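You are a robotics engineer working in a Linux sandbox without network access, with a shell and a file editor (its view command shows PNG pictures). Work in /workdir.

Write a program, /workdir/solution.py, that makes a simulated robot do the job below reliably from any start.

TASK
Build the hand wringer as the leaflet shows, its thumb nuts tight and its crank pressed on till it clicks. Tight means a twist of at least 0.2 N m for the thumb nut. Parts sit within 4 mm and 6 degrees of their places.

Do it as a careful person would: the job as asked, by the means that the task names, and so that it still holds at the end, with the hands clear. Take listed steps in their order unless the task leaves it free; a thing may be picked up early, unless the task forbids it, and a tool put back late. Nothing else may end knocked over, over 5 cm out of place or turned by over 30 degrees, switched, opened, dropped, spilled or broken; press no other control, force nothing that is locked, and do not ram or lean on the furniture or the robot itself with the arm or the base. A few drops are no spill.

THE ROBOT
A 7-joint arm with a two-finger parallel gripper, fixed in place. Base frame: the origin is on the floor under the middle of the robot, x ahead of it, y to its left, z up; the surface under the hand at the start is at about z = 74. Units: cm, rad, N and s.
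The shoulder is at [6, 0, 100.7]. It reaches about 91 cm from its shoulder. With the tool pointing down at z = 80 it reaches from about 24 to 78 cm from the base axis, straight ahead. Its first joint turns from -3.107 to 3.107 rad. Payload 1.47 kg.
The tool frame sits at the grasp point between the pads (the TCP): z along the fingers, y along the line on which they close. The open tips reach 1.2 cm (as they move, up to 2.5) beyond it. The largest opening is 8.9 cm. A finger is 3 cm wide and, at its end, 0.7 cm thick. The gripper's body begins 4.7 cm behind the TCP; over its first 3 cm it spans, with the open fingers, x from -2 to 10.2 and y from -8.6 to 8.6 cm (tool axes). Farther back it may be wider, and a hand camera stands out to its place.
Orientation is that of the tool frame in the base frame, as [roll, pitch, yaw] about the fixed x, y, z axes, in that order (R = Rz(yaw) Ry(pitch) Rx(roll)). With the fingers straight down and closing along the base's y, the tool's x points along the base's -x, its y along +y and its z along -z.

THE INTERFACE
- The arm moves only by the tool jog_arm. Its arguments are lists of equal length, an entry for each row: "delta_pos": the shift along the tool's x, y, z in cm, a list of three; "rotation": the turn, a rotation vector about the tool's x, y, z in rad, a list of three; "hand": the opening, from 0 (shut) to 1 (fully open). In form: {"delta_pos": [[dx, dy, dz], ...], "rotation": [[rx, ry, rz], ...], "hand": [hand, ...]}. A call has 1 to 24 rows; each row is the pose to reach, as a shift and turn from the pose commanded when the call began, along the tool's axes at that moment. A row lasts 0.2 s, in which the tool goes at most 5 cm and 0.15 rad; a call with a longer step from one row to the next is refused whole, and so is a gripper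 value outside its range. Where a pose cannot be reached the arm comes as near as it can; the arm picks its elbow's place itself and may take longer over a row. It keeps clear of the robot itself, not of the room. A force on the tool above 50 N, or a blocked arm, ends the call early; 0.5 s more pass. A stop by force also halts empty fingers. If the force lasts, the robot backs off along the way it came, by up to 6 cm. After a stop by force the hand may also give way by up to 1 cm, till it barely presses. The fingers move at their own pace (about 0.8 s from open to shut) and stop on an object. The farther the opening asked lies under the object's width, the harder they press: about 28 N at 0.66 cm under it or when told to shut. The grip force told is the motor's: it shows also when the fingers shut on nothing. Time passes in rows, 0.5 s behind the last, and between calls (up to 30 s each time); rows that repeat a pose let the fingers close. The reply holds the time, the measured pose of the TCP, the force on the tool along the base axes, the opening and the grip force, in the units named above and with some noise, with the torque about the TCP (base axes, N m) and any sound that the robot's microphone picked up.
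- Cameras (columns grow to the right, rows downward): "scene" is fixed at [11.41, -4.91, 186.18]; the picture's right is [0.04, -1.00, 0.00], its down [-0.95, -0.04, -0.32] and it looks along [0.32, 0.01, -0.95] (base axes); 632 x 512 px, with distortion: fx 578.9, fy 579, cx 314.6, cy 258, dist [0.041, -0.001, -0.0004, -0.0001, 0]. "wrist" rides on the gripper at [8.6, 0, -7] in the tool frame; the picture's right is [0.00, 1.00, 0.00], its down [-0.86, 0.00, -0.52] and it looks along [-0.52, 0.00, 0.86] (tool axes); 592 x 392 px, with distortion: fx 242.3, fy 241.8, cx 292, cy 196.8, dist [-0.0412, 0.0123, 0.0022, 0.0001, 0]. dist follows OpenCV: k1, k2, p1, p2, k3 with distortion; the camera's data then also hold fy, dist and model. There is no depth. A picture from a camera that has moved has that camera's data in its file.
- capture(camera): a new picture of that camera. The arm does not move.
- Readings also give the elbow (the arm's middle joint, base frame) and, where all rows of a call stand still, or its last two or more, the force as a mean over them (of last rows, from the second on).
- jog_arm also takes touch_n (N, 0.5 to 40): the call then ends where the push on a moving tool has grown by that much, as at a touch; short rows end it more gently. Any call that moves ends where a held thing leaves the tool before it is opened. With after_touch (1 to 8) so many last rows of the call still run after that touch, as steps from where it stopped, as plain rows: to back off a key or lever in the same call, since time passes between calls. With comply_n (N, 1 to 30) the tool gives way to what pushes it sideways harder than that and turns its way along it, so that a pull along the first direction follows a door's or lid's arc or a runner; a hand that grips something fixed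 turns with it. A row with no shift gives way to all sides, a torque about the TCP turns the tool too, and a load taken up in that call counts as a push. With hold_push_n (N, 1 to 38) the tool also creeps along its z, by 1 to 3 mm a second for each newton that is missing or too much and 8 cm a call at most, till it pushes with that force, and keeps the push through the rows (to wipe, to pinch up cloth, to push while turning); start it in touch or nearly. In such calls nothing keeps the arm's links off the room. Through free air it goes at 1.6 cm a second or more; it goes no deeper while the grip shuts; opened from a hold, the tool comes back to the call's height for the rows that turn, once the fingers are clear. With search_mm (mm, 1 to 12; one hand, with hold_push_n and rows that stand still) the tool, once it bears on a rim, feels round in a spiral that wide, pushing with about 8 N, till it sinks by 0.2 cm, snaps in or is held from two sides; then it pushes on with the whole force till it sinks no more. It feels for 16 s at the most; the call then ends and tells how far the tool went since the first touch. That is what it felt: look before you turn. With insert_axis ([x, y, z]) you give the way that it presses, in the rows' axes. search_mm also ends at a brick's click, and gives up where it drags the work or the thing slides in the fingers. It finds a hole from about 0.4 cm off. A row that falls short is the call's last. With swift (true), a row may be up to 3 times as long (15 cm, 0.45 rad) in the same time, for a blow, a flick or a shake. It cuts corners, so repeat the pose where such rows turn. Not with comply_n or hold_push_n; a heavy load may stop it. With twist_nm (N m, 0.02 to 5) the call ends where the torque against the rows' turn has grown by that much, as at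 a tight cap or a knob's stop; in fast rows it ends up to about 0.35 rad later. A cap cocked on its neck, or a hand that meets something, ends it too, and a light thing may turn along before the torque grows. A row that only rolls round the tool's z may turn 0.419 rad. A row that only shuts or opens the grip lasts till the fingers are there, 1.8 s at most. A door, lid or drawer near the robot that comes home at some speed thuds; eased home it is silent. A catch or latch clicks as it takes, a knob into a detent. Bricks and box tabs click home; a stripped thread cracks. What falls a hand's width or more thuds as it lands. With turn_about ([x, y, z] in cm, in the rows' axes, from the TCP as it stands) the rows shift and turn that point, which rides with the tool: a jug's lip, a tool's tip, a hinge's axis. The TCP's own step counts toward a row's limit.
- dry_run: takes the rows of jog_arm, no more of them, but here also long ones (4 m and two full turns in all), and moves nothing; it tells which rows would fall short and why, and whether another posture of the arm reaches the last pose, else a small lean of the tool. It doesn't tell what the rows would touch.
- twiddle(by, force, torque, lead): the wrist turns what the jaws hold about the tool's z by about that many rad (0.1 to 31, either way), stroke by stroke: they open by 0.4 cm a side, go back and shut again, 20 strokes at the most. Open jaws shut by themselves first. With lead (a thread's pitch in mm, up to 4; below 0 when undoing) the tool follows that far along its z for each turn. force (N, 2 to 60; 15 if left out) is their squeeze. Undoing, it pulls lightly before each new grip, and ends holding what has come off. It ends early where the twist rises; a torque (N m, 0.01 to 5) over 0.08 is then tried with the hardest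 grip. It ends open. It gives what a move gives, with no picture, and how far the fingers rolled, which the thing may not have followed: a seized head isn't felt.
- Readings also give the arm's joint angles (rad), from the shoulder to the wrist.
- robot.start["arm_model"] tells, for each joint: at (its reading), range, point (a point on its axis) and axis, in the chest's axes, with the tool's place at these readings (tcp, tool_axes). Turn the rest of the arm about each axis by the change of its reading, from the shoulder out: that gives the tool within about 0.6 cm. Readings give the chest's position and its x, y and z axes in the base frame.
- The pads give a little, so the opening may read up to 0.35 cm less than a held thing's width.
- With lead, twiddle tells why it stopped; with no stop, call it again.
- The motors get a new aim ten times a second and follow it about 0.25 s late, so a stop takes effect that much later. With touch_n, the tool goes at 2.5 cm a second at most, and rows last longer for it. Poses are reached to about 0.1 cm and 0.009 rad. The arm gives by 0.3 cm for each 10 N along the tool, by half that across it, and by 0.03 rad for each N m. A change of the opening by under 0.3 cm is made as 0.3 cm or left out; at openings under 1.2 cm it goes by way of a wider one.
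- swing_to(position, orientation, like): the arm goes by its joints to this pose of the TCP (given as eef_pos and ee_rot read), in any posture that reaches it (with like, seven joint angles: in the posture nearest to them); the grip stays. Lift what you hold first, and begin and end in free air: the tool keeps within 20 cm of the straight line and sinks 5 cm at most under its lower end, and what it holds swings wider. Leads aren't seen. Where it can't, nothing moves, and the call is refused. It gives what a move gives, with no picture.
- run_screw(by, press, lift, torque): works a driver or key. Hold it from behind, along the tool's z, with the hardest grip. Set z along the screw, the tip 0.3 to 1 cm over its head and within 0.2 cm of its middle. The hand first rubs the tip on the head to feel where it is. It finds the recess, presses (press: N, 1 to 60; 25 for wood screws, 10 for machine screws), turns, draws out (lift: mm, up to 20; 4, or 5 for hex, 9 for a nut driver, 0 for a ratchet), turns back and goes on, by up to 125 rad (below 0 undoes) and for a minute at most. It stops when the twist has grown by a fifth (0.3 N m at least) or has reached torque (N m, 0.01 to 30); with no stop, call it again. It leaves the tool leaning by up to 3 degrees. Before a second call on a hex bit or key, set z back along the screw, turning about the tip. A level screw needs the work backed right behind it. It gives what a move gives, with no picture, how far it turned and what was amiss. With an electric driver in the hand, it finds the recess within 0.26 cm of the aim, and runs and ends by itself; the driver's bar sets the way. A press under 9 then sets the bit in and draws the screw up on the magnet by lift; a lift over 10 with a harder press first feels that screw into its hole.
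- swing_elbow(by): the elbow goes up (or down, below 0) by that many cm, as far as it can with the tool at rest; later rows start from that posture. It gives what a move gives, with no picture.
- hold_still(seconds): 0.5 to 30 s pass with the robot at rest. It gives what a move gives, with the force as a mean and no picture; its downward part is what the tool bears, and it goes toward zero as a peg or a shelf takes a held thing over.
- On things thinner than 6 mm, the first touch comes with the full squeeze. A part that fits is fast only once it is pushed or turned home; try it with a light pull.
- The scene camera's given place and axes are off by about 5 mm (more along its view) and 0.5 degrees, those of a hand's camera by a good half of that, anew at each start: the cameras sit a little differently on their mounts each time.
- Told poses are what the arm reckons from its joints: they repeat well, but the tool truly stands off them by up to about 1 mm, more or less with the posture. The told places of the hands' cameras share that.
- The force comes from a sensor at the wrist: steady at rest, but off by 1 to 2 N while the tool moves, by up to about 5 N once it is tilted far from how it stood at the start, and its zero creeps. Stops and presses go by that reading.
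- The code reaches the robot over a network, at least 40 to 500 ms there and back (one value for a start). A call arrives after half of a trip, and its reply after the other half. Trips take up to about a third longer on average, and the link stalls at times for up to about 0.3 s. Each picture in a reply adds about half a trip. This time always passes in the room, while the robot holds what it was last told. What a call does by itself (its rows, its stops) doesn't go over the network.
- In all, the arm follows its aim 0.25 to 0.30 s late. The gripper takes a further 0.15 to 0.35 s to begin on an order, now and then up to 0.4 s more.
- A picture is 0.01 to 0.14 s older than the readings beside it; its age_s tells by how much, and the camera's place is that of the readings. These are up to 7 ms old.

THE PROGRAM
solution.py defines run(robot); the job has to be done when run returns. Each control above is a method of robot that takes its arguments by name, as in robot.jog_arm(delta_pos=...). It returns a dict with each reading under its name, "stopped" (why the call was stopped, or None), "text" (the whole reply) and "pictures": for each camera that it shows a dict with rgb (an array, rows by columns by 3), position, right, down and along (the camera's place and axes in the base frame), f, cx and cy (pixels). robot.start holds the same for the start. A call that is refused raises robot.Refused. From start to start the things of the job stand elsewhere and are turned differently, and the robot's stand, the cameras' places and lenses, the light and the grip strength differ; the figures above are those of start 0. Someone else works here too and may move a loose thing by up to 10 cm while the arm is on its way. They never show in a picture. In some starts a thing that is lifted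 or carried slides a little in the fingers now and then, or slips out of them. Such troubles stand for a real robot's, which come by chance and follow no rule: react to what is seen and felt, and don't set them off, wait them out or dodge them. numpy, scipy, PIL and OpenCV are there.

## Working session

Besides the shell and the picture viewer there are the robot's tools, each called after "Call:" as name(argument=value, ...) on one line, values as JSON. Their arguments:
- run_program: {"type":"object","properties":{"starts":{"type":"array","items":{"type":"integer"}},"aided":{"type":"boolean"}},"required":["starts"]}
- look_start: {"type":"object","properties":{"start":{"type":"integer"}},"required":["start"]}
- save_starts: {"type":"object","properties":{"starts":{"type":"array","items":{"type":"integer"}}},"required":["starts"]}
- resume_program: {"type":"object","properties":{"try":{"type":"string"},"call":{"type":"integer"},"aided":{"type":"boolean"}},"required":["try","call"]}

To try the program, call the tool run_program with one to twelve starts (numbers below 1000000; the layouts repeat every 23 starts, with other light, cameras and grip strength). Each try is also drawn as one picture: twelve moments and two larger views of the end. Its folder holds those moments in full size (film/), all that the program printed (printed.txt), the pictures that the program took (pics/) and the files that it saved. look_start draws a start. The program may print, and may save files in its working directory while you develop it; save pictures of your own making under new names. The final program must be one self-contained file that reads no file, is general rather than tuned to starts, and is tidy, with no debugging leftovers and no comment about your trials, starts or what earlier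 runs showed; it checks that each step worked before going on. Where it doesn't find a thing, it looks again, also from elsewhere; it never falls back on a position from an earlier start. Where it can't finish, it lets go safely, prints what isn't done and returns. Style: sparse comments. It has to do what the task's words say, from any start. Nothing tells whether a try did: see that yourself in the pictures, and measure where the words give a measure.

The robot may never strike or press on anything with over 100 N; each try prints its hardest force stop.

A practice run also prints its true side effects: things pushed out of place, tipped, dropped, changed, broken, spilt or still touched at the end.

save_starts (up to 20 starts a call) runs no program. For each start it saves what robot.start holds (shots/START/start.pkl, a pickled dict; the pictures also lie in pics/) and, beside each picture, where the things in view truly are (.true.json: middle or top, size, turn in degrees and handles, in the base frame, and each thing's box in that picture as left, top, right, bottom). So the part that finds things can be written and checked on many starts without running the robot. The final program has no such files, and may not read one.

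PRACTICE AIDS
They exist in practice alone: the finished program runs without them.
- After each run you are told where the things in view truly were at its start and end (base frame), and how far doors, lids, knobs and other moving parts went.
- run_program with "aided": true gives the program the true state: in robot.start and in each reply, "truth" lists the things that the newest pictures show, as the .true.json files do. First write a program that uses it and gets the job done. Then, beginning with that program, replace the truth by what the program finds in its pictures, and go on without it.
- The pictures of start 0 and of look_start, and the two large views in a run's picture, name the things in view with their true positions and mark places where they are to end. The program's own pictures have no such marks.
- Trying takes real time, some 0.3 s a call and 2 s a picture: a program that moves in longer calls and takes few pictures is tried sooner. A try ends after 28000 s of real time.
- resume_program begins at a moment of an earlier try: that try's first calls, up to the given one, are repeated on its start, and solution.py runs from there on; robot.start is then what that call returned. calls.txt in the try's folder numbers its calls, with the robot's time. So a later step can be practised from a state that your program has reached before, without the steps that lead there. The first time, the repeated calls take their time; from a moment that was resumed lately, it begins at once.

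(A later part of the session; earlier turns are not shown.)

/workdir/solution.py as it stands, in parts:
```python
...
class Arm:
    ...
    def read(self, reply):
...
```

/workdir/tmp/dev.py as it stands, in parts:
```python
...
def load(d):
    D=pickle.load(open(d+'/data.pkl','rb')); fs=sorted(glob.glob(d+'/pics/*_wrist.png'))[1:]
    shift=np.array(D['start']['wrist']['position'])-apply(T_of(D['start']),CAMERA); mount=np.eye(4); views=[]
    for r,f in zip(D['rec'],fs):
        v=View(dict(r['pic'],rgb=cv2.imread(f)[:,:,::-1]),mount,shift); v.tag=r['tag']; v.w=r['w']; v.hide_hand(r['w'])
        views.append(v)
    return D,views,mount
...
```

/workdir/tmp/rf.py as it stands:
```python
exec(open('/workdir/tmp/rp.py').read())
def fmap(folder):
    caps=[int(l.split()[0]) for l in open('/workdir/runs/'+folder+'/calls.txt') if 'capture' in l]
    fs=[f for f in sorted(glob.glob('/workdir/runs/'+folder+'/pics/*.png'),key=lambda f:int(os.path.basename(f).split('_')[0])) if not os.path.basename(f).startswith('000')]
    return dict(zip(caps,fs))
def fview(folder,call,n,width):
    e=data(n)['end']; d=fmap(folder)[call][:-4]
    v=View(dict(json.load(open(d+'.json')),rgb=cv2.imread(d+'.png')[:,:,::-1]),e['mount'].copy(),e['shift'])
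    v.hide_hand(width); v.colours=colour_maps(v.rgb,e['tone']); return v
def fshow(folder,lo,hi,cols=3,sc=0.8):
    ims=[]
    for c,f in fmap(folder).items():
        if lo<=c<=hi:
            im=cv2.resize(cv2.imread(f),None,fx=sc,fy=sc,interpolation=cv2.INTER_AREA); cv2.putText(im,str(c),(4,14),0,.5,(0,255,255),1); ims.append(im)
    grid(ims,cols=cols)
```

View /workdir/runs/049_start460001/film.png

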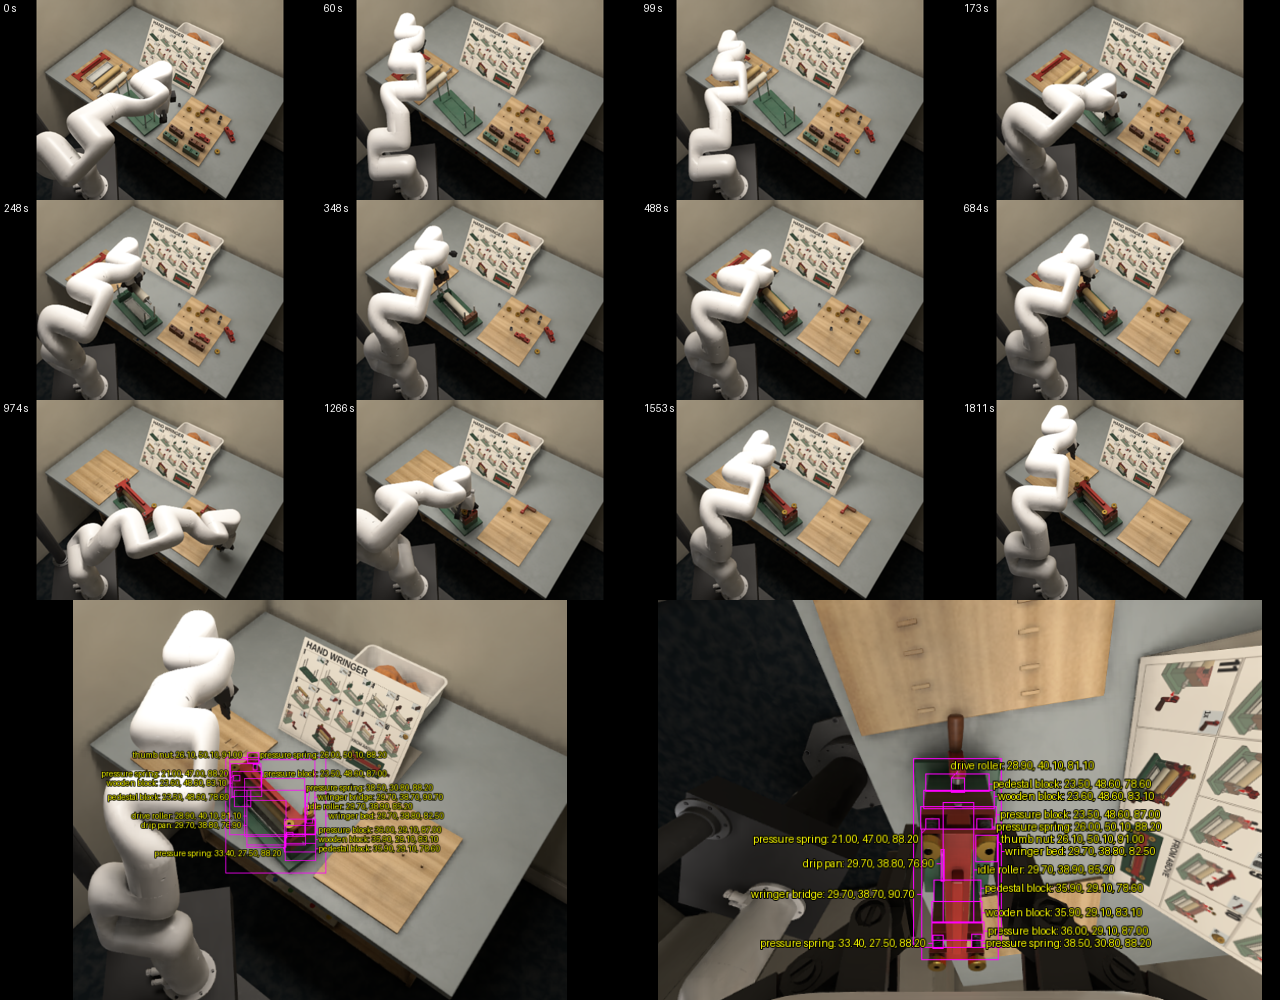

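View /workdir/runs/049_start460005/film.png

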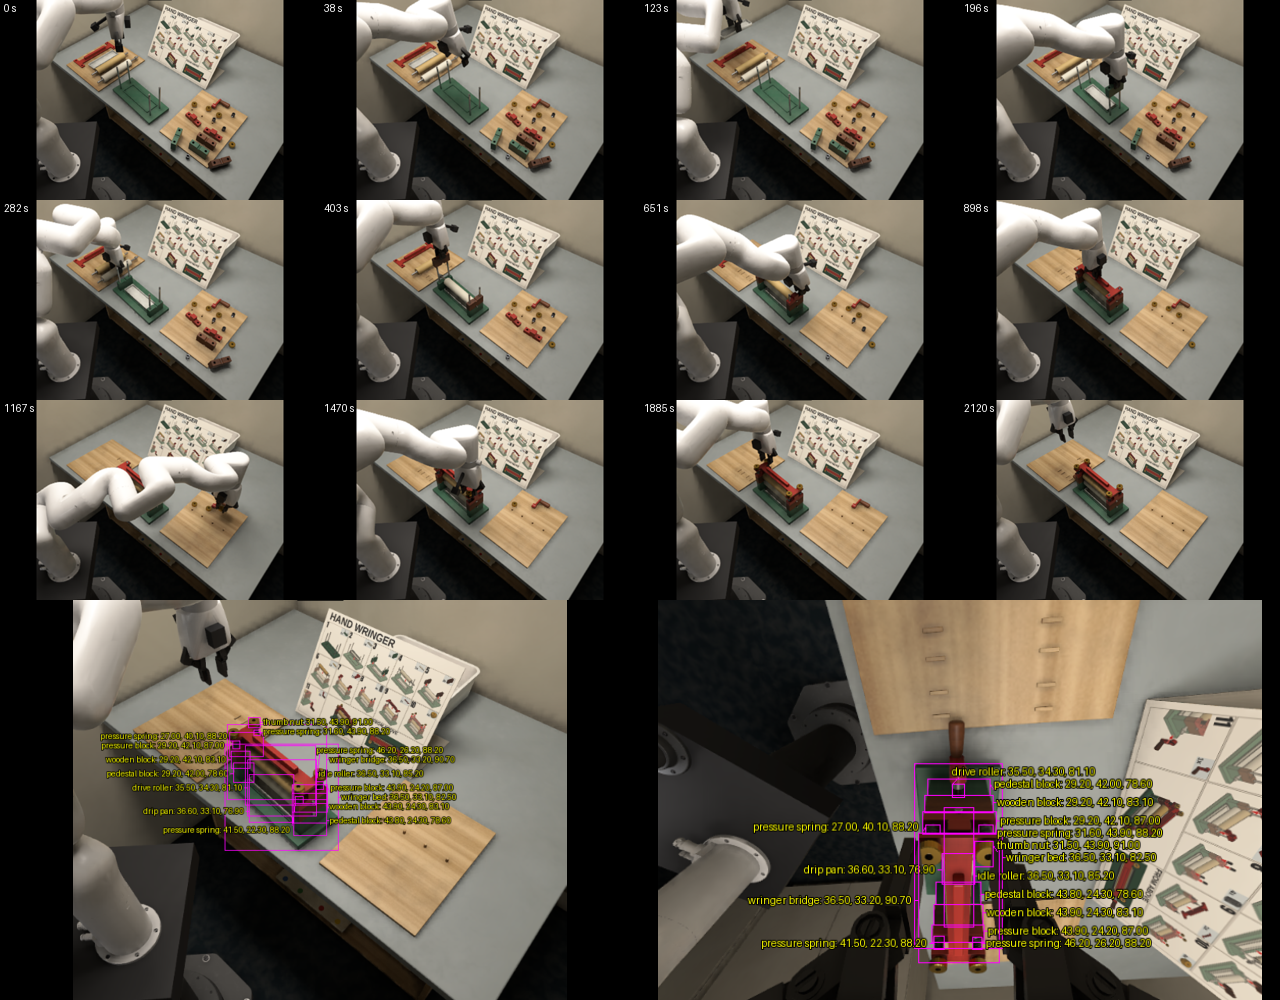

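```bash
cd /workdir && export OMP_NUM_THREADS=1 OPENBLAS_NUM_THREADS=1 && md5sum solution.py && python -c "
exec(open('tmp/rf.py').read())
fshow('049_start230012',800,828,cols=3,sc=0.8)
" ; ls -la tmp/a.png; grep -n "def grid" -A12 tmp/rp.py
```

```text
a0208769b4389fbc844d2030d852430c  solution.py
-rw-r--r-- 1 agent agent 1757006 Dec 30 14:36 tmp/a.png
29:def grid(ims,out='/workdir/tmp/o.png',cols=2):
30-    while len(ims)%cols: ims.append(0*ims[0])
31-    cv2.imwrite(out,np.vstack([np.hstack(ims[i:i+cols]) for i in range(0,len(ims),cols)]))
32-def big(v,things,t,sc=3,size=(200,130)):
33-    im=cv2.resize(v.rgb[:,:,::-1].astype(np.uint8),None,fx=sc,fy=sc,interpolation=cv2.INTER_CUBIC)
34-    for x in ([t] if t else []):
35-        p,_=x.kind.edges(apply(inv(x.T),v.eye)); X=apply(x.T,p); ok=(apply(inv(v.T),X)[:,2]>2)&v.inside(v.project(X))
36-        for o in things: ok&=o.entry(X,v.eye-X,-.06)>1
37-        for u in v.project(X[ok]): cv2.circle(im,tuple(int(c) for c in (u+.5)*sc-.5),1,(255,255,0),-1)
38-    c=(v.project(t.middle) if t else np.array([296,200]))*sc
39-    return cv2.getRectSubPix(im,(size[0]*sc,size[1]*sc),tuple(map(float,c)))
```

```bash
cd /workdir && grep -n "find_bed\|track_bed\|def look_around" solution.py
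```

```text
1549:    def look_around(self, kind, point):
1577:            self.track_bed(views)
1624:    def track_bed(self, views):
1632:    def find_bed(self):
1635:        if any(self.track_bed(self.visit([moved(here, here[:3, 1] * side + 5 * UP)])) for side in (12, -12)):
1981:        self.sight.find_bed()
2170:            if not self.sight.track_bed([view]) and not searched:
2171:                self.sight.find_bed()
2300:        self.sight.track_bed([self.sight.snap()])
```

View /workdir/tmp/o.png

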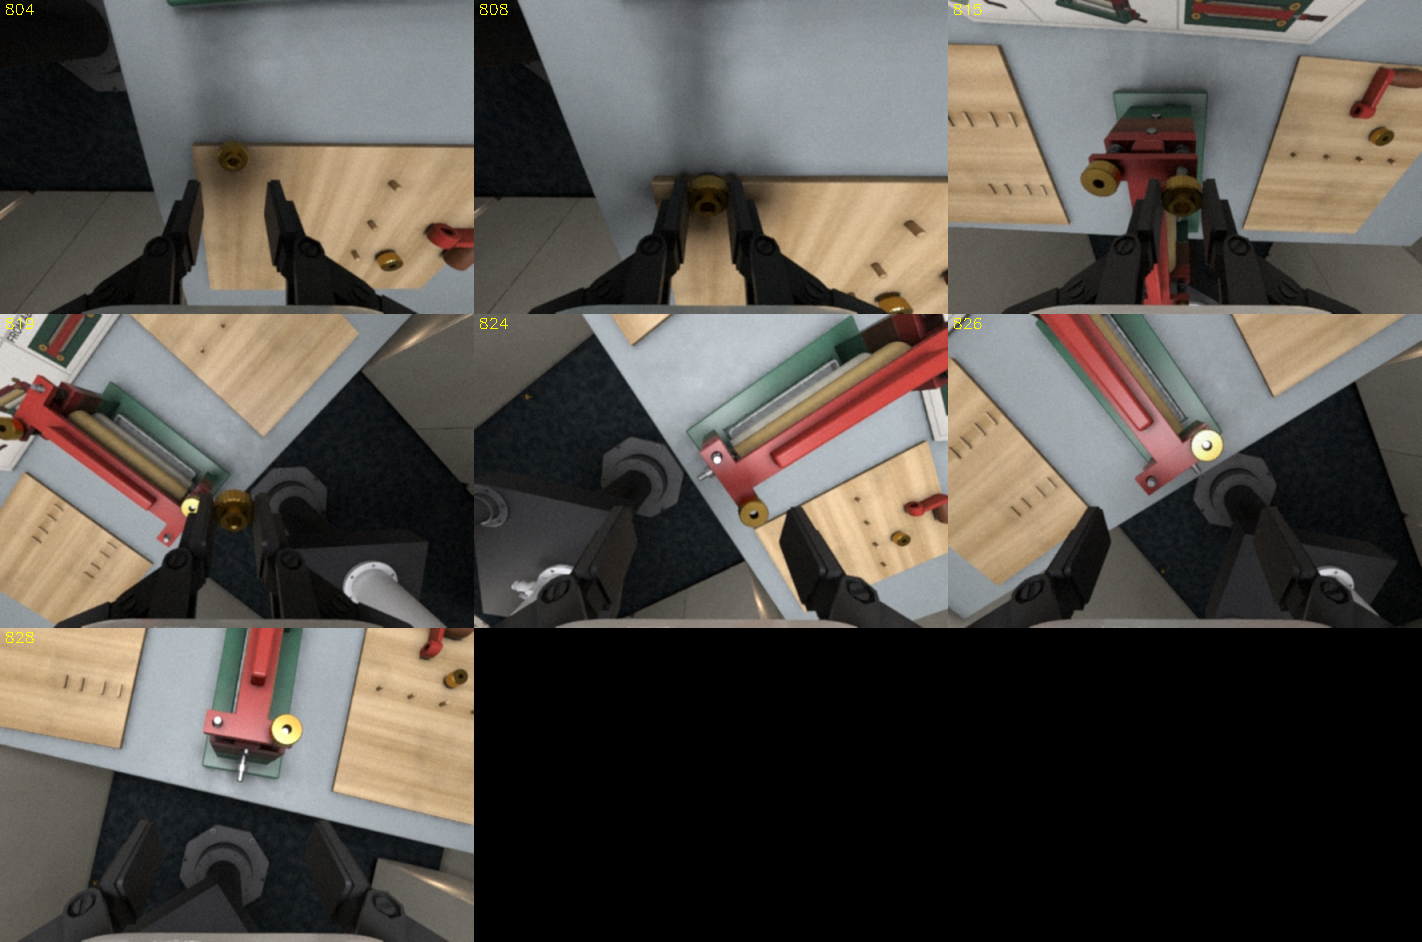

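```bash
cd /workdir && sed -n 1535,1660p solution.py; echo ......; sed -n 2150,2235p solution.py
```

```text
            kinds = [k for k in group if k in near or k is kind or len(world.of(k)) < k.count]
            if kinds and views:
                world.detect(views, kinds, thing.middle, radius, close=True)
        if thing in world.things:
            world.things.remove(thing)
        thing = self.nearest(kind, thing.middle, 4.0)
        if thing and views and kind.radius < 8:
            world.reconsider(thing, views)
        return thing

    def nearest(self, kind, point, within):
        found = [(np.linalg.norm((t.middle - point)[:2]), t) for t in self.world.loose() if t.kind is kind]
        return min((f for f in found if f[0] < within), key=lambda f: f[0], default=(0, None))[1]

    def look_around(self, kind, point):
        """Looks for a part that has gone from near `point`."""
        foot = np.r_[point[:2], TABLE]
        options = ((0.8, 0.3), (-0.8, 0.3), (0.0, 0.0), (0.0, -0.35), (0.8, -0.2), (-0.8, -0.2))
        views = self.visit((eye_pose(foot, self.outward(foot) + math.pi + a, tilt, 34) for a, tilt in options), 3)
        if views:
            self.world.detect(views, self.company(kind), foot, 22)

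    def refit(self, thing, views, firm, higher=0.0):
        """A copy of the thing, fitted to the pictures and scored; None if too little of it is in view."""
        others = [t for t in self.world.things if t is not thing]
        guess = Thing(thing.kind, moved(thing.T, higher * UP))
        refine(guess, views, others, firm, (4, 3, 2, 1.5, 1.5))
        return guess if judge(guess, views, others) else None

    def confirm(self, thing):
        """Fits a part to one more picture; False if it is not where it was seen."""
        view, firm = self.snap(), firmness(0.1, 0.01, spin=0.03)
        now = self.refit(thing, [view], firm)
        if now and now.score < 0.2:
            return False
        thing.T = (self.refit(thing, self.recent + [view], firm) or thing).T
        return True

    def check_seat(self, thing):
        """A part that was just let go, as the pictures show it; None if it is not to be seen there."""
        for look in (lambda: [self.snap()], lambda: self.close_views(thing)):
            views, seen = look(), None
            self.track_bed(views)
            for higher in (0.0, 0.6, 1.2):
                guess = self.refit(thing, views, firmness(0.15, 0.05, 0.25), higher)
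                if guess and guess.score > (seen.score + 0.05 if seen else 0.2):
                    seen = guess
                if seen and fits(seen.T, thing.T):
                    return seen
        return seen

    def memorise(self):
        """Fits the gripped part to a picture and learns the edges that it shows."""
        view, load = self.snap(), self.arm.load
        refine(load, [view], [], slackness(view.tool, 0.06, 0.06, 0.02), (3, 2, 1.5))
        self.grasp = self.arm.grasp = inv(load.T) @ view.tool
        self.likenesses = [(kind, share / (edges_met(view, Thing(kind, load.T)) + 3))
                           for kind, share in ((likeness(view, load, self.world.things), 0.7), (load.kind, 0.3))]

    def check_load(self, view):
        """Measures how the held part has slid in the fingers; False if that cannot be made out."""
        load, (x, y, z) = self.arm.load, view.tool[:3, :3].T
        load.T = view.tool @ inv(self.grasp)
        pads, angle = apply(view.tool, (0, 0, 1.5)), min(0.4, 1.5 / load.kind.radius)
        pivot = np.r_[np.cross(y, load.middle - pads), y]
        aside, deeper, fall = (np.r_[d, 0, 0, 0] for d in (x, z, unit(y * y[2] - UP)))
        fine = lattice((aside, 0.2, 13), (deeper, 0.2, 13), (pivot, angle / 4, 13))
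        guesses = []
        for spans in ((), ((pivot, angle, 41), (fall, 0.15, 5)), ((fall, 1.0, 41), (pivot, angle / 3, 13)),
                      ((aside, 0.4, 11), (deeper, 0.4, 11), (pivot, angle / 2, 15)),
                      ((aside, 1.0, 17), (deeper, 1.0, 17), (pivot, angle, 13))):
            guess = Thing(self.likenesses[0][0], load.T)
            if spans:
                leap(guess, [view], [], lattice(*spans), 34)
                leap(guess, [view], [], fine, 8, 0.75)
            refine(guess, [view], [], slackness(view.tool, 0.1, 0.2, 0.03), (3, 2, 1.5, 1.5))
            guess.score = sum(weight * edges_met(view, Thing(kind, guess.T)) for kind, weight in self.likenesses)
            slide = np.linalg.norm(apply(guess.T @ inv(load.T), pads) - pads)
            guess.evidence = guess.score - 0.08 * slide - 0.6 * apart(guess.T, load.T)[1] - 0.05 * bool(spans)
            guesses.append(guess)
        best = max(guesses, key=lambda guess: guess.evidence)
        load.score = best.score
        if best.score < 0.33:
            return False
        load.T, self.arm.grasp = best.T, inv(best.T) @ view.tool
        if best is not guesses[0]:
            self.grasp = self.arm.grasp
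        return True

    def track_bed(self, views):
        """Fits the bed to new pictures; False if they do not show it where it was."""
        seen = self.refit(self.world.of(BED)[0], views, firmness(0.04, 1e-4, 0.04, 0.002))
        if not seen or seen.score < 0.25:
            return False
        self.world.move_bed(seen.T)
        return True

    def find_bed(self):
        """Finds the bed again, with what is built on it, looking past the held part."""
        world, here = self.world, self.arm.aim
        if any(self.track_bed(self.visit([moved(here, here[:3, 1] * side + 5 * UP)])) for side in (12, -12)):
            return
        bed = world.of(BED)[0]
        foot = bed.T[:3, 3]
        poses = ((eye_pose(foot, self.outward(foot) + math.pi + a, 0.2, 40), side) for a, side in
                 ((-1.0, 16), (-1.0, -16), (1.0, 16), (1.0, -16), (0.0, 16), (0.0, -16)))
        views = self.visit((T @ pose((0, side, 0)) for T, side in poses), 4)
        built = [t for t in world.things if t.seat is not None]
        rest = [t for t in world.things if t is not bed and t not in built and t is not self.arm.load]
        best = Thing(BED, bed.T)
        for guess in [best] + list(world.guess(views, [BED], foot, 16, False, [])):
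            if guess.T[:3, 0] @ bed.T[:3, 0] < 0:
                guess.T = guess.T @ pose(R=rz(math.pi))
            for _ in range(2):
                world.settle(guess, views, rest + [Thing(t.kind, guess.T @ t.seat) for t in built], False)
            best = max(best, guess, key=lambda t: t.evidence)
        if best.score < 0.25:
            raise Trouble("the bed is not to be seen")
        # These far views are less exact than the close ones before, and count only if the bed has clearly moved.
        if any(np.greater(apart(best.T, bed.T), (0.45, 0.025))):
            world.move_bed(moved(best.T, UP * (bed.T - best.T)[2, 3]))


Take = collections.namedtuple("Take", "cost grasp width opening")
Put = collections.namedtuple("Put", "cost goal drop opening away")
# A pose for a part, the heights from which it may be let go, and the hand's way in and out as shifts from there.
......
        if not put:
            raise Trouble(f"there is no place to put the {arm.load.kind.name} down")
        self.set_down(put)

    def revise(self, seat, bearing):
        """The way to its seat for the part as it is now held; if it can be, with this bearing in the bed's axes."""
        arm, goals = self.arm, self.planner.seat_goals(self.arm.load.kind, seat)
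        same = min(goals, key=lambda goal: apart(goal.pose, self.bed.T @ bearing)[1])
        put = functools.partial(self.planner.put, arm.load, arm.grasp, arm.width)
        return put([same]) or put(goals)

    def line_up(self, seat, put, offset):
        """Measures the held part and the bed from `offset` off the seat; gives the way to put it there."""
        arm, load, searched = self.arm, self.arm.load, False
        put = self.revise(seat, inv(self.bed.T) @ put.goal) or put
        for _ in range(4):
            self.target = put.goal @ arm.grasp
            arm.travel(moved(self.target, self.bed.T[:3, :3] @ offset))
            bearing, view = inv(self.bed.T) @ put.goal, self.sight.snap()
            known = self.sight.check_load(view)
            if not self.sight.track_bed([view]) and not searched:
                self.sight.find_bed()
                searched = True
            put = self.revise(seat, bearing)
            if not known or not put or (load.kind is NUT and not centred(arm.grasp, 0.45)):
                raise Trouble(f"the {load.kind.name} has slid in the fingers")
            far, angle = apart(moved(put.goal @ arm.grasp, self.bed.T[:3, :3] @ offset), arm.T)
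            if far < 0.5 and angle < 0.05:
                return put
        raise Trouble(f"the {load.kind.name} cannot be lined up")

    def mount(self, seat, put):
        """Fits the held part at its seat, aiming a little differently after each miss."""
        arm, thing = self.arm, self.arm.load
        kind, rise = thing.kind, rise_for(thing.kind, seat)
        offset, across = (np.array([STAND_OFF, 0, 0]), [1, 2]) if kind is CRANK else (rise * UP, [0, 1])
        fit = {CRANK: self.press_on, NUT: self.start_thread}.get(kind, self.lower)
        for shift in NUDGES:
            put = self.line_up(seat, put, offset)
            T = moved(put.goal @ arm.grasp, self.bed.T[:3, across] @ shift)
            if fit(T, seat, put.drop) and self.finish(seat, put):
                return
            back = self.bed.T[:3, :3] @ offset
            arm.line(moved(arm.aim, back * (1 - (arm.aim - T)[:3, 3] @ back / (back @ back))), step=1.0)
        raise Trouble(f"the {kind.name} does not go on")

    def finish(self, seat, put):
        """Lets the fitted part go and checks it; if it sits badly, takes it up again and gives False."""
        arm, thing = self.arm, self.arm.load
        kind, self.holds[thing] = thing.kind, Take(0.0, arm.grasp, arm.width, put.opening)
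        arm.release(put.opening)
        thing.seat = seat if kind is CRANK else inv(self.bed.T) @ put.goal
        thing.T = self.bed.T @ thing.seat
        if kind is NUT:
            self.screw_down(thing)
            return True
        arm.line(moved(arm.aim, unit(put.away) * max(6.0, np.linalg.norm(put.away))), step=2.0)
        if kind is CRANK:
            self.hang(thing)
            return True
        seen = self.sight.check_seat(thing)
        if seen and fits(seen.T, thing.T):
            return True
        thing.seat = None
        if not seen:
            raise Lost(thing)
        thing.T = seen.T
        self.pick(thing, self.holds[thing])
        return False

    def lower(self, T, seat, drop):
        """Lowers the held part to `drop` over the tool pose T, following where it is pushed aside."""
        arm, kind, meet = self.arm, self.arm.load.kind, ROD_TOP - seat[2, 3]
        # Blocks that come down on a roller's shaft keep outward, off its shoulder.
        outward = 0.1 * np.sign(seat[0, 3]) * self.bed.T[:3, 0] * (kind in (WOOD, PRESSURE))
        legs, push = [(1.0, 1.0, outward), (-0.3, 0.12, outward)], 6
        if kind in THREADED:
            legs, push = [(meet + 0.4, 0.3, 0), (meet - 0.7, 0.12, 0)] + legs, 9
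        drift = np.zeros(3)
        for tries in range(5):
            if tries:
                self.wiggle(arm.load.middle, 0.3 if kind is BRIDGE else 0.2)
            for height, step, aside in legs:
                goal = moved(T, UP * max(height, drop or height) + aside + drift)
                if (arm.aim - goal)[2, 3] > 0.05 and not arm.line(goal, step=step, rest=1, touch_n=push):
                    break
```

```bash
cd /workdir && export OMP_NUM_THREADS=1 OPENBLAS_NUM_THREADS=1 && cat runs/049_start230012/pics/$(ls runs/049_start230012/pics | grep json | sed -n 5p) | head -c 900; echo; ls runs/049_start230012; grep -n "def visit" -A28 solution.py; grep -n "def judge" -A28 solution.py; grep -n "def eye_pose" -A12 solution.py; sed -n 1970,1990p solution.py
```

```text
{"position": [38.07, 36.94, 113.73], "right": [0.7568, -0.6536, 0.0026], "down": [-0.6536, -0.7568, -0.0031], "along": [0.004, 0.0007, -1.0], "f": 242.3, "cx": 292.0, "cy": 196.8, "fy": 241.8, "dist": [-0.0412, 0.0123, 0.0022, 0.0001, 0], "model": "radial", "age_s": 0.041}
calls.txt
film
film.png
pics
printed.txt
solution.py
1441:    def visit(self, poses, most=99):
1442-        """Pictures from those of the poses that the arm can get to."""
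1443-        views = []
1444-        for T in poses:
1445-            if len(views) < most and self.arm.can_stand(T) and self.arm.get_to(T):
1446-                views.append(self.snap())
1447-        return views
1448-
1449-    def sweep(self, radius, height, degrees):
1450-        angles = self.outward(self.centre) + np.radians(degrees)
1451-        if wrap(self.outward(self.arm.T[:3, 3]) - angles.mean()) > 0:
1452-            angles = angles[::-1]
1453-        foot = np.r_[self.arm.kin.shoulder[:2], TABLE]
1454-        return self.visit(eye_pose(foot + flat(a) * radius, a + math.pi, 0.0, height) for a in angles)
1455-
1456-    def balance(self, views, bare):
1457-        self.tone = table_tone(views, bare)
1458-        for view in views:
1459-            view.colours = colour_maps(view.rgb, self.tone)
1460-
1461-    def survey(self):
1462-        """Calibrates the hand's camera and finds everything on the table."""
1463-        world = self.world
1464-        self.arm.grip(OPEN)
1465-        views = self.sweep(53, 40, (-48, -24, 0, 24, 48))
1466-        if len(views) < 3:
1467-            raise Trouble("the table cannot be looked over")
1468-        hand_view = copy.copy(views[0])
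1469-        hand_view.rgb = np.sort([v.rgb for v in views], axis=0)[-2]
890:def judge(thing, views, others):
891-    """Scores how well edges and colours bear the thing out; False if too little of it is in view."""
892-    met, count, sums = 0.0, 0, np.zeros(4)
893-    for view in views:
894-        m = match(view, thing, others, 1.5)
895-        if m:
896-            met += hits(m).sum()
897-            count += len(m.offset)
898-            sums += overlap(view, thing, others)
899-    if count < 0.25 * len(thing.kind.points):
900-        return False
901-    inside, around = sums[0] / (sums[1] + 1), sums[2] / (sums[3] + 1)
902-    colour = math.sqrt(inside) * (1 if thing.kind.colours == ["pale"] else 1 - 0.7 * around)
903-    thing.score, thing.evidence = met / count * colour, (met - 0.2 * count) * thing.kind.step * colour
904-    if thing.kind.marks:
905-        thing.evidence += 1.5 * colour * sum(edges_met(view, Thing(thing.kind.marks, thing.T)) for view in views)
906-    return True
907-
908-
909-@functools.lru_cache(maxsize=None)
910-def postures(kind):
911-    """Each way of lying, with the span of yaws to try and its edges and face as seen from above."""
912-    found = []
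913-    for rest in kind.rests + [ry(0.47), ry(0.77)] * (kind is NUT):
914-        upright = kind.axis is not None and abs(rest[2, kind.axis]) > 0.9
915-        alike = upright or any(np.allclose(rest @ twin, rz(math.pi) @ rest) for twin in kind.twins)
916-        for R in [rest] if alike else [rest, rz(math.pi) @ rest]:
917-            model = Thing(kind, kind.resting(R, (0, 0), 0))
918-            points, tangents = kind.edges(apply(inv(model.T), 1000 * UP))
1406:def eye_pose(target, yaw, tilt, distance):
1407-    """The tool pose that shows `target` from `distance`, the camera facing `yaw` and tilted up by `tilt`."""
1408-    R = downward(yaw, tilt - CAMERA_TILT)
1409-    ray = flat(yaw) * math.sin(tilt - 0.1) - UP * math.cos(tilt - 0.1)
1410-    return pose(np.asarray(target) - distance * ray - R @ CAMERA, R)
1411-
1412-
1413-def fits(T, seat, angle=0.1):
1414-    return all(np.less(apart(T, seat), (0.33, angle)))
1415-
1416-
1417-class Sight:
1418-    """Takes pictures with the hand's camera and keeps the world up to date."""
        inward = bed.T[:3, 0] * np.sign((arm.kin.shoulder - bed.middle) @ bed.T[:3, 0])
        R, tips = downward(heading(inward)), apply(bed.T, [(x, y, ROD_TOP) for x, y in RODS])
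        T = pose(tips.mean(0) + ROD_X * inward - 2.5 * UP, R)
        if all(arm.kin.stretch(pose(p + 4.5 * UP, R)) is not None for p in tips) or not arm.get_to(moved(T, 8 * UP)):
            return
        if arm.line(T, step=0.5, touch_n=5):
            arm.grip(0)
            arm.line(moved(T, 4 * inward), step=0.25, rest=2, touch_n=35)
            arm.grip(OPEN)
            self.world.move_bed(moved(bed.T, inward * max(0.0, (arm.T - T)[:3, 3] @ inward - 0.3)))
        arm.line(moved(arm.aim, 8 * UP))
        self.sight.find_bed()

    def choose_end(self):
        """Turns the bed's axes so that the crank comes to the end where there is more room for it."""
        crank = Thing(CRANK, pose(R=CRANK.rests[0]))
        options = []
        for T in (self.bed.T, self.bed.T @ pose(R=rz(math.pi))):
            wringer = World()
            wringer.things = [Thing(BED, T)] + [Thing(kind, T @ seat) for kind, seat in STEPS[:-1]]
            wringer.things += [t for t in self.world.things if t.kind in SCENERY]
```

```bash
cd /workdir && export OMP_NUM_THREADS=1 OPENBLAS_NUM_THREADS=1 && cat > tmp/trips.py <<'EOF'
import glob, json, os, numpy as np
tot=0
for folder in sorted(glob.glob('/workdir/runs/04[89]_start*')):
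    caps=[int(l.split()[0]) for l in open(folder+'/calls.txt') if 'capture' in l]
    fs=[f for f in sorted(glob.glob(folder+'/pics/*.png'),key=lambda f:int(os.path.basename(f).split('_')[0])) if not os.path.basename(f).startswith('000')]
    J=[json.load(open(f[:-4]+'.json')) for f in fs]
    near=[];far=[]
    for i in range(1,len(J)):
        a,b=J[i-1],J[i]
        d=np.subtract(b['position'],a['position'])
        if np.dot(a['right'],b['right'])>0.999 and abs(abs(d@a['right'])-12)<0.6 and abs(d[2]-5)<1.5: near.append(caps[i])
        al=np.array(b['along'])
        tilt=np.arccos(-al[2])
        if abs(tilt-0.2)<0.02 and abs((b['position'][2]-74)/np.cos(0.2)-40)<3 and caps[i]>60: far.append(caps[i])
    print(os.path.basename(folder),len(caps),'side',near,'far',far)
EOF
python tmp/trips.py
```

```text
048_start460007 154 side [122, 386, 669] far [388, 392, 396, 398, 672, 674, 676, 678]
048_start460012 212 side [362, 394, 426, 459, 491, 524, 584, 797] far [364, 366, 368, 370, 396, 398, 400, 402, 428, 430, 432, 434, 461, 463, 465, 467, 493, 495, 497, 499, 526, 528, 530, 532, 586, 588, 590, 592, 730, 732, 734, 736, 898, 900, 902, 904]
048_start460013 152 side [49, 200, 394, 518, 558] far [639, 641, 643, 645]
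048_start460014 166 side [49, 301, 382, 498, 586] far [538, 540, 542, 544, 685, 687, 689, 691]
048_start460015 149 side [49, 399, 470, 492, 531] far [611, 613, 615, 617]
048_start460016 165 side [51, 430] far [681, 683, 685, 687]
048_start460017 153 side [49, 305, 457, 531] far [309, 311, 313, 315, 614, 616, 618, 620]
048_start460018 143 side [51, 126, 527, 596] far [599, 601, 603, 605]
048_start460019 161 side [468, 490, 534, 619] far [573, 575, 577, 579, 697, 699, 701, 703]
048_start460020 165 side [49, 221, 433, 508, 530, 589] far [687, 689, 691, 693]
048_start460021 150 side [49, 372, 475, 513, 552] far [629, 631, 633, 635]
048_start460022 147 side [49, 124, 412, 601] far [604, 606, 608, 610]
049_start230004 153 side [49, 414, 507, 547, 569] far [647, 649, 651, 653]
049_start230011 158 side [64, 403, 436, 520, 565, 605] far [682, 684, 686, 688]
049_start230012 259 side [52, 305, 343, 480, 553, 708, 730] far [312, 314, 316, 318, 347, 349, 351, 353, 484, 486, 488, 490, 632, 634, 636, 638, 819, 864, 866, 868, 870]
049_start460000 144 side [50, 125, 417, 597] far [600, 602, 604, 606]
049_start460001 141 side [49, 128, 391] far [594, 596, 598, 600]
049_start460002 211 side [49, 129, 293, 904] far [907, 909, 911, 913]
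049_start460003 167 side [50, 155, 253] far [684, 686, 688, 690]
049_start460005 141 side [] far [615, 617, 619, 621]
049_start460006 211 side [49, 379, 413, 447, 481, 516, 665, 722] far [383, 385, 387, 389, 417, 419, 421, 423, 451, 453, 455, 457, 485, 487, 489, 491, 520, 522, 524, 526, 821, 823, 825, 827, 867, 869, 871, 873]
049_start460008 185 side [49, 352, 418, 542, 564, 586, 715] far [356, 358, 360, 362, 792, 794, 796, 798]
049_start460009 163 side [51, 125, 465, 655] far [658, 660, 662, 664]
049_start460010 144 side [50, 128, 602] far [609, 611, 613, 615]
```

```bash
cd /workdir && cat tmp/rp.py tmp/mk.sh; ls src; ls runs | grep 047; ls runs/047_start920008 2>/dev/null; cat src/z* 2>/dev/null | head -120
```

```text
exec(open('/workdir/tmp/dev.py').read())
class Fake:
    class Refused(Exception): pass
def rdir(n): return os.path.dirname(sorted(glob.glob('/workdir/runs/*_start%d/data.pkl'%n))[-1]) if isinstance(n,int) else '/workdir/runs/'+n
_D={}
def data(n):
    if n not in _D: _D[n]=pickle.load(open(rdir(n)+'/data.pkl','rb'))
    return _D[n]
def pics(n): return sorted(glob.glob(rdir(n)+'/pics/*.png'),key=lambda f:(int(os.path.basename(f).split('_')[0]),f))
def snap_of(n,k): return [s for s in data(n)['snaps'] if s['n']==k][0]
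def view_at(n,k,mount=None,tone=None):
    s=snap_of(n,k); e=data(n)['end']
    v=View(dict(s['pic'],rgb=cv2.imread(pics(n)[k+1])[:,:,::-1]),e['mount'].copy() if mount is None else mount,s['shift'])
    v.hide_hand(s['width']); v.colours=colour_maps(v.rgb,e['tone']); return v
def state(n,k):
    s=snap_of(n,k) if k else data(n)['end']; r=Fake(); r.start=dict(data(n)['start']); r.start.update(s['reply'])
    r.start['pictures']={c:json.load(open('%s/pics/000_%s.json'%(rdir(n),c))) for c in ('wrist','scene')}
    job=Job(r); w,a,g=job.world,job.arm,job.sight; w.fallen={KN[k] for k in s['dropped']} if isinstance(s['dropped'],list) else set()
    for name,T,score,seat,held in s['things']:
        t=Thing(KN[name],T); t.score,t.seat=score,seat; w.things.append(t)
        if held: a.load,a.grasp=t,s['grasp']
    g.mount,g.tone,g.shift=s['mount'].copy(),s['tone'],s['shift']; w.todo=STEPS[len(STEPS)-s['todo']:]
    return job
def show(items,out='/workdir/tmp/o.png',sc=1,cols=2,lines=True):
    ims=[]
    for n,k in items:
        j=state(n,k); im=draw(view_at(n,k),j.world.things if lines else [],sc); cv2.putText(im,'%s #%d'%(n,k),(4,14),0,.5,(0,255,255),1); ims.append(im)
    grid(ims,out,cols)
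def grid(ims,out='/workdir/tmp/o.png',cols=2):
    while len(ims)%cols: ims.append(0*ims[0])
    cv2.imwrite(out,np.vstack([np.hstack(ims[i:i+cols]) for i in range(0,len(ims),cols)]))
def big(v,things,t,sc=3,size=(200,130)):
    im=cv2.resize(v.rgb[:,:,::-1].astype(np.uint8),None,fx=sc,fy=sc,interpolation=cv2.INTER_CUBIC)
    for x in ([t] if t else []):
        p,_=x.kind.edges(apply(inv(x.T),v.eye)); X=apply(x.T,p); ok=(apply(inv(v.T),X)[:,2]>2)&v.inside(v.project(X))
        for o in things: ok&=o.entry(X,v.eye-X,-.06)>1
        for u in v.project(X[ok]): cv2.circle(im,tuple(int(c) for c in (u+.5)*sc-.5),1,(255,255,0),-1)
    c=(v.project(t.middle) if t else np.array([296,200]))*sc
    return cv2.getRectSubPix(im,(size[0]*sc,size[1]*sc),tuple(map(float,c)))
cd /workdir; if [ "$1" = final ]; then cat src/*.py > solution.py; else cat src/*.py tmp/wrap.py > solution.py; fi; python3 -c "import runpy; runpy.run_path('solution.py')" && echo ok; rm -f log.txt; python3 -m pyflakes solution.py 2>/dev/null | head
a_base.py
b_kin.py
c_shape.py
d_kinds.py
e2_colour.py
e_view.py
f_fit.py
g_find.py
h_world.py
i_arm.py
j_sight.py
k_plan.py
l_job.py
047_start460004
047_start460011
047_start920000
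047_start920001
047_start920002
047_start920003
047_start920005
047_start920006
047_start920007
047_start920008
047_start920009
047_start920010
calls.txt
data.pkl
film
film.png
log.txt
pics
printed.txt
solution.py
```

```bash
cd /workdir && sed -n 735,890p solution.py
```

```text
    return np.stack(steps, -1).reshape(-1, len(spans)) @ np.array([d for d, _, _ in spans])


def votes(profile, shifts, blur):
    """For each column of pixel shifts, how much edge the points then lie on."""
    support = ndimage.gaussian_filter1d(profile ** 2 / (profile ** 2 + 400), 2 * blur, axis=1, mode="constant")
    support[:, [0, -1]] = 0
    n = support.shape[1]
    return np.take_along_axis(support, (2 * shifts + n / 2).astype(np.int32).clip(0, n - 1), 1).sum(0)


def leap(thing, views, others, motions, reach, blur=1.0):
    """Moves the thing by that one of the motions which puts most of its edges on edges."""
    tally = np.zeros(len(motions))
    for view in views:
        m = match(view, thing, others, reach)
        if m:
            tally += votes(m.profile, m.by_thing.astype(np.float32) @ motions.T.astype(np.float32), blur)
    if tally.any():
        nudge(thing, motions[tally.argmax()])


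def firmness(shift, tilt, height=None, spin=None):
    """How firmly a pose is kept, from the spreads that it may have."""
    return np.diag(1 / np.array([shift, shift, height or shift, tilt, tilt, spin or tilt]) ** 2)


def slackness(tool, sideways, deeper, tilt):
    """How firmly a held part keeps its pose: it can only slide and turn between the pads."""
    axes = np.kron(np.eye(2), tool[:3, :3])
    return axes @ np.diag(1 / np.array([sideways, 0.02, deeper, 0.005, tilt, 0.005]) ** 2) @ axes.T


def anchor(thing, home, firm):
    """Normal equations that draw a thing towards the pose `home`."""
    error = np.r_[apply(home, thing.kind.middle) - thing.middle, rotvec(home[:3, :3] @ thing.T[:3, :3].T)]
    A = firm.copy()
    if thing.kind.axis is not None:
        A[3:, 3:] += 1e7 * np.outer(thing.T[:3, thing.kind.axis], thing.T[:3, thing.kind.axis])
    return A, firm @ error


def nudge(thing, x):
    middle, R = thing.middle + x[:3], turn(x[3:]) @ thing.T[:3, :3]
    thing.T = pose(middle - R @ thing.kind.middle, R)


def refine(thing, views, others, firm, reaches=(4, 3, 2, 1.5, 1.5)):
    home = thing.T
    for reach in reaches:
        A, b = anchor(thing, home, firm)
        for view in views:
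            m = match(view, thing, others, reach)
            if m:
                A += m.by_thing.T @ (m.by_thing * m.weight[:, None])
                b += m.by_thing.T @ (m.weight * m.offset)
        nudge(thing, np.linalg.solve(A, b))


def likeness(view, thing, others):
    """The thing's kind, with the edges that this picture shows on it in place of the drawn ones."""
    uv = view.grid(3)
    uv = uv[np.isfinite(thing.entry(view.eye, view.rays(uv), 0.2))]
    soft = cv2.GaussianBlur(view.rgb, (0, 0), 0.8)
    gx, gy = (cv2.Scharr(soft, cv2.CV_32F, *d) for d in ((1, 0), (0, 1)))
    xx, yy, xy = (view.at(cv2.GaussianBlur(g.sum(2), (0, 0), 2.0), uv) for g in (gx * gx, gy * gy, gx * gy))
    angle, straight = 0.5 * np.arctan2(2 * xy, xx - yy), np.hypot(2 * xy, xx - yy) > 0.7 * (xx + yy)
    normal = np.c_[np.cos(angle), np.sin(angle)]
    strengths, offsets = view.crossings(uv, normal, 1.5)
    best = np.arange(len(uv)), strengths.argmax(1)
    uv = uv + offsets[best][:, None] * normal
    rays = view.rays(uv)
    depth = thing.entry(view.eye, rays, 0.1)
    keep = np.isfinite(depth) & straight & (strengths[best] > 12)
    for other in in_front(view, thing, others):
        keep &= other.entry(view.eye, rays, 0.25) > depth - 0.6
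    kind = copy.copy(thing.kind)
    kind.points = apply(inv(thing.T), view.eye + rays[keep] * depth[keep, None])
    kind.tangents = unit(view.rays(uv + normal[:, ::-1] * [1, -1]) - rays)[keep] @ thing.T[:3, :3]
    kind.cones = []
    return kind


def edges_met(view, thing):
    """In how many small cells of the picture the thing's edges lie on edges."""
    m = match(view, thing, [], 1.5)
    cells = np.zeros((view.width // 3 + 1, view.height // 3 + 1))
    if m:
        np.maximum.at(cells, tuple((m.pixel // 3).astype(int).T), hits(m))
    return cells.sum()


def place_camera(hand_view):
    """A first guess at the camera's place on the hand, from the fingers' outline."""
    for half, reach in ((0.9, 28), (0.2, 7)):
        m = match(hand_view, Thing(FINGERS, hand_view.tool), [], reach)
        motions = lattice(*((d, half, 21) for d in np.eye(6)[:3]))
        step = motions[votes(m.profile * 0.3, m.by_camera @ motions.T, 0.7 + half).argmax()]
        hand_view.mount[:] = hand_view.mount @ pose(step[:3])


def calibrate(hand_view, things, views, others, reaches):
    """Fits the camera's place on the hand to the fingers' outline, together with the poses of level things."""
    mount, homes, fingers = hand_view.mount, [t.T for t in things], Thing(FINGERS, hand_view.tool)
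    for reach in reaches:
        A, b = np.zeros((6 + 6 * len(things),) * 2), np.zeros(6 + 6 * len(things))
        A[:6, :6] = firmness(0.5, 0.004)
        b[:6] = -A[:6, :6] @ np.r_[mount[:3, 3], rotvec(mount[:3, :3])]
        m = match(hand_view, fingers, [], reach)
        A[:6, :6] += m.by_camera.T @ (m.by_camera * m.weight[:, None])
        b[:6] += m.by_camera.T @ (m.weight * m.offset)
        for i, (thing, home) in enumerate(zip(things, homes)):
            own = np.arange(6) + 6 + 6 * i
            both = np.r_[:6, own]
            A[np.ix_(own, own)], b[own] = anchor(thing, home, firmness(1.0, 1e-4, spin=0.1))
            for view in views:
                m = match(view, thing, others, reach)
                if m:
                    J = np.c_[m.by_camera, m.by_thing]
                    A[np.ix_(both, both)] += 0.2 * J.T @ (J * m.weight[:, None])
                    b[both] += 0.2 * J.T @ (m.weight * m.offset)
        x = np.linalg.solve(A, b).reshape(-1, 6)
        mount[:] = mount @ pose(x[0, :3], turn(x[0, 3:]))
        for thing, step in zip(things, x[1:]):
            nudge(thing, step)


def overlap(view, thing, others):
    """Pixel sums: the thing's colour inside its outline, the outline's area, and its colour in a rim around."""
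    Q = apply(inv(view.T) @ thing.T, thing.kind.hull)
    uv = view.pixels(Q[Q[:, 2] > 1])
    if len(uv) == 0:
        return np.zeros(4)
    lo, hi = uv.min(0) - 8, uv.max(0) + 8
    step = max(1.0, math.sqrt(np.prod(np.minimum(hi - lo, 500)) / 1200))
    uv = view.grid(step, lo, hi)
    if len(uv) == 0:
        return np.zeros(4)
    rays = view.rays(uv)
    near, inner = thing.entry(view.eye, rays, 0.4), thing.entry(view.eye, rays)
    depth, body = np.where(np.isfinite(inner), inner, near), np.isfinite(inner)
    rim = np.isfinite(near) & ~body
    for other in in_front(view, thing, others):
        hit = other.entry(view.eye, rays, 0.05)
        body &= hit > depth - 0.2
        rim &= (hit > depth - 0.2) if set(other.kind.colours).isdisjoint(thing.kind.colours) else np.isinf(hit)
    colour = tint(view.at(view.colours, uv), thing.kind)
    return step ** 2 * np.array([colour[body].sum(), body.sum(), colour[rim].sum(), rim.sum()])


def hits(m):
    """How well each of a match's points lies on an edge, from 0 to 1."""
    return m.strength ** 2 / (m.strength ** 2 + 100) * np.exp(-(m.offset / 0.9) ** 2)


def judge(thing, views, others):
```

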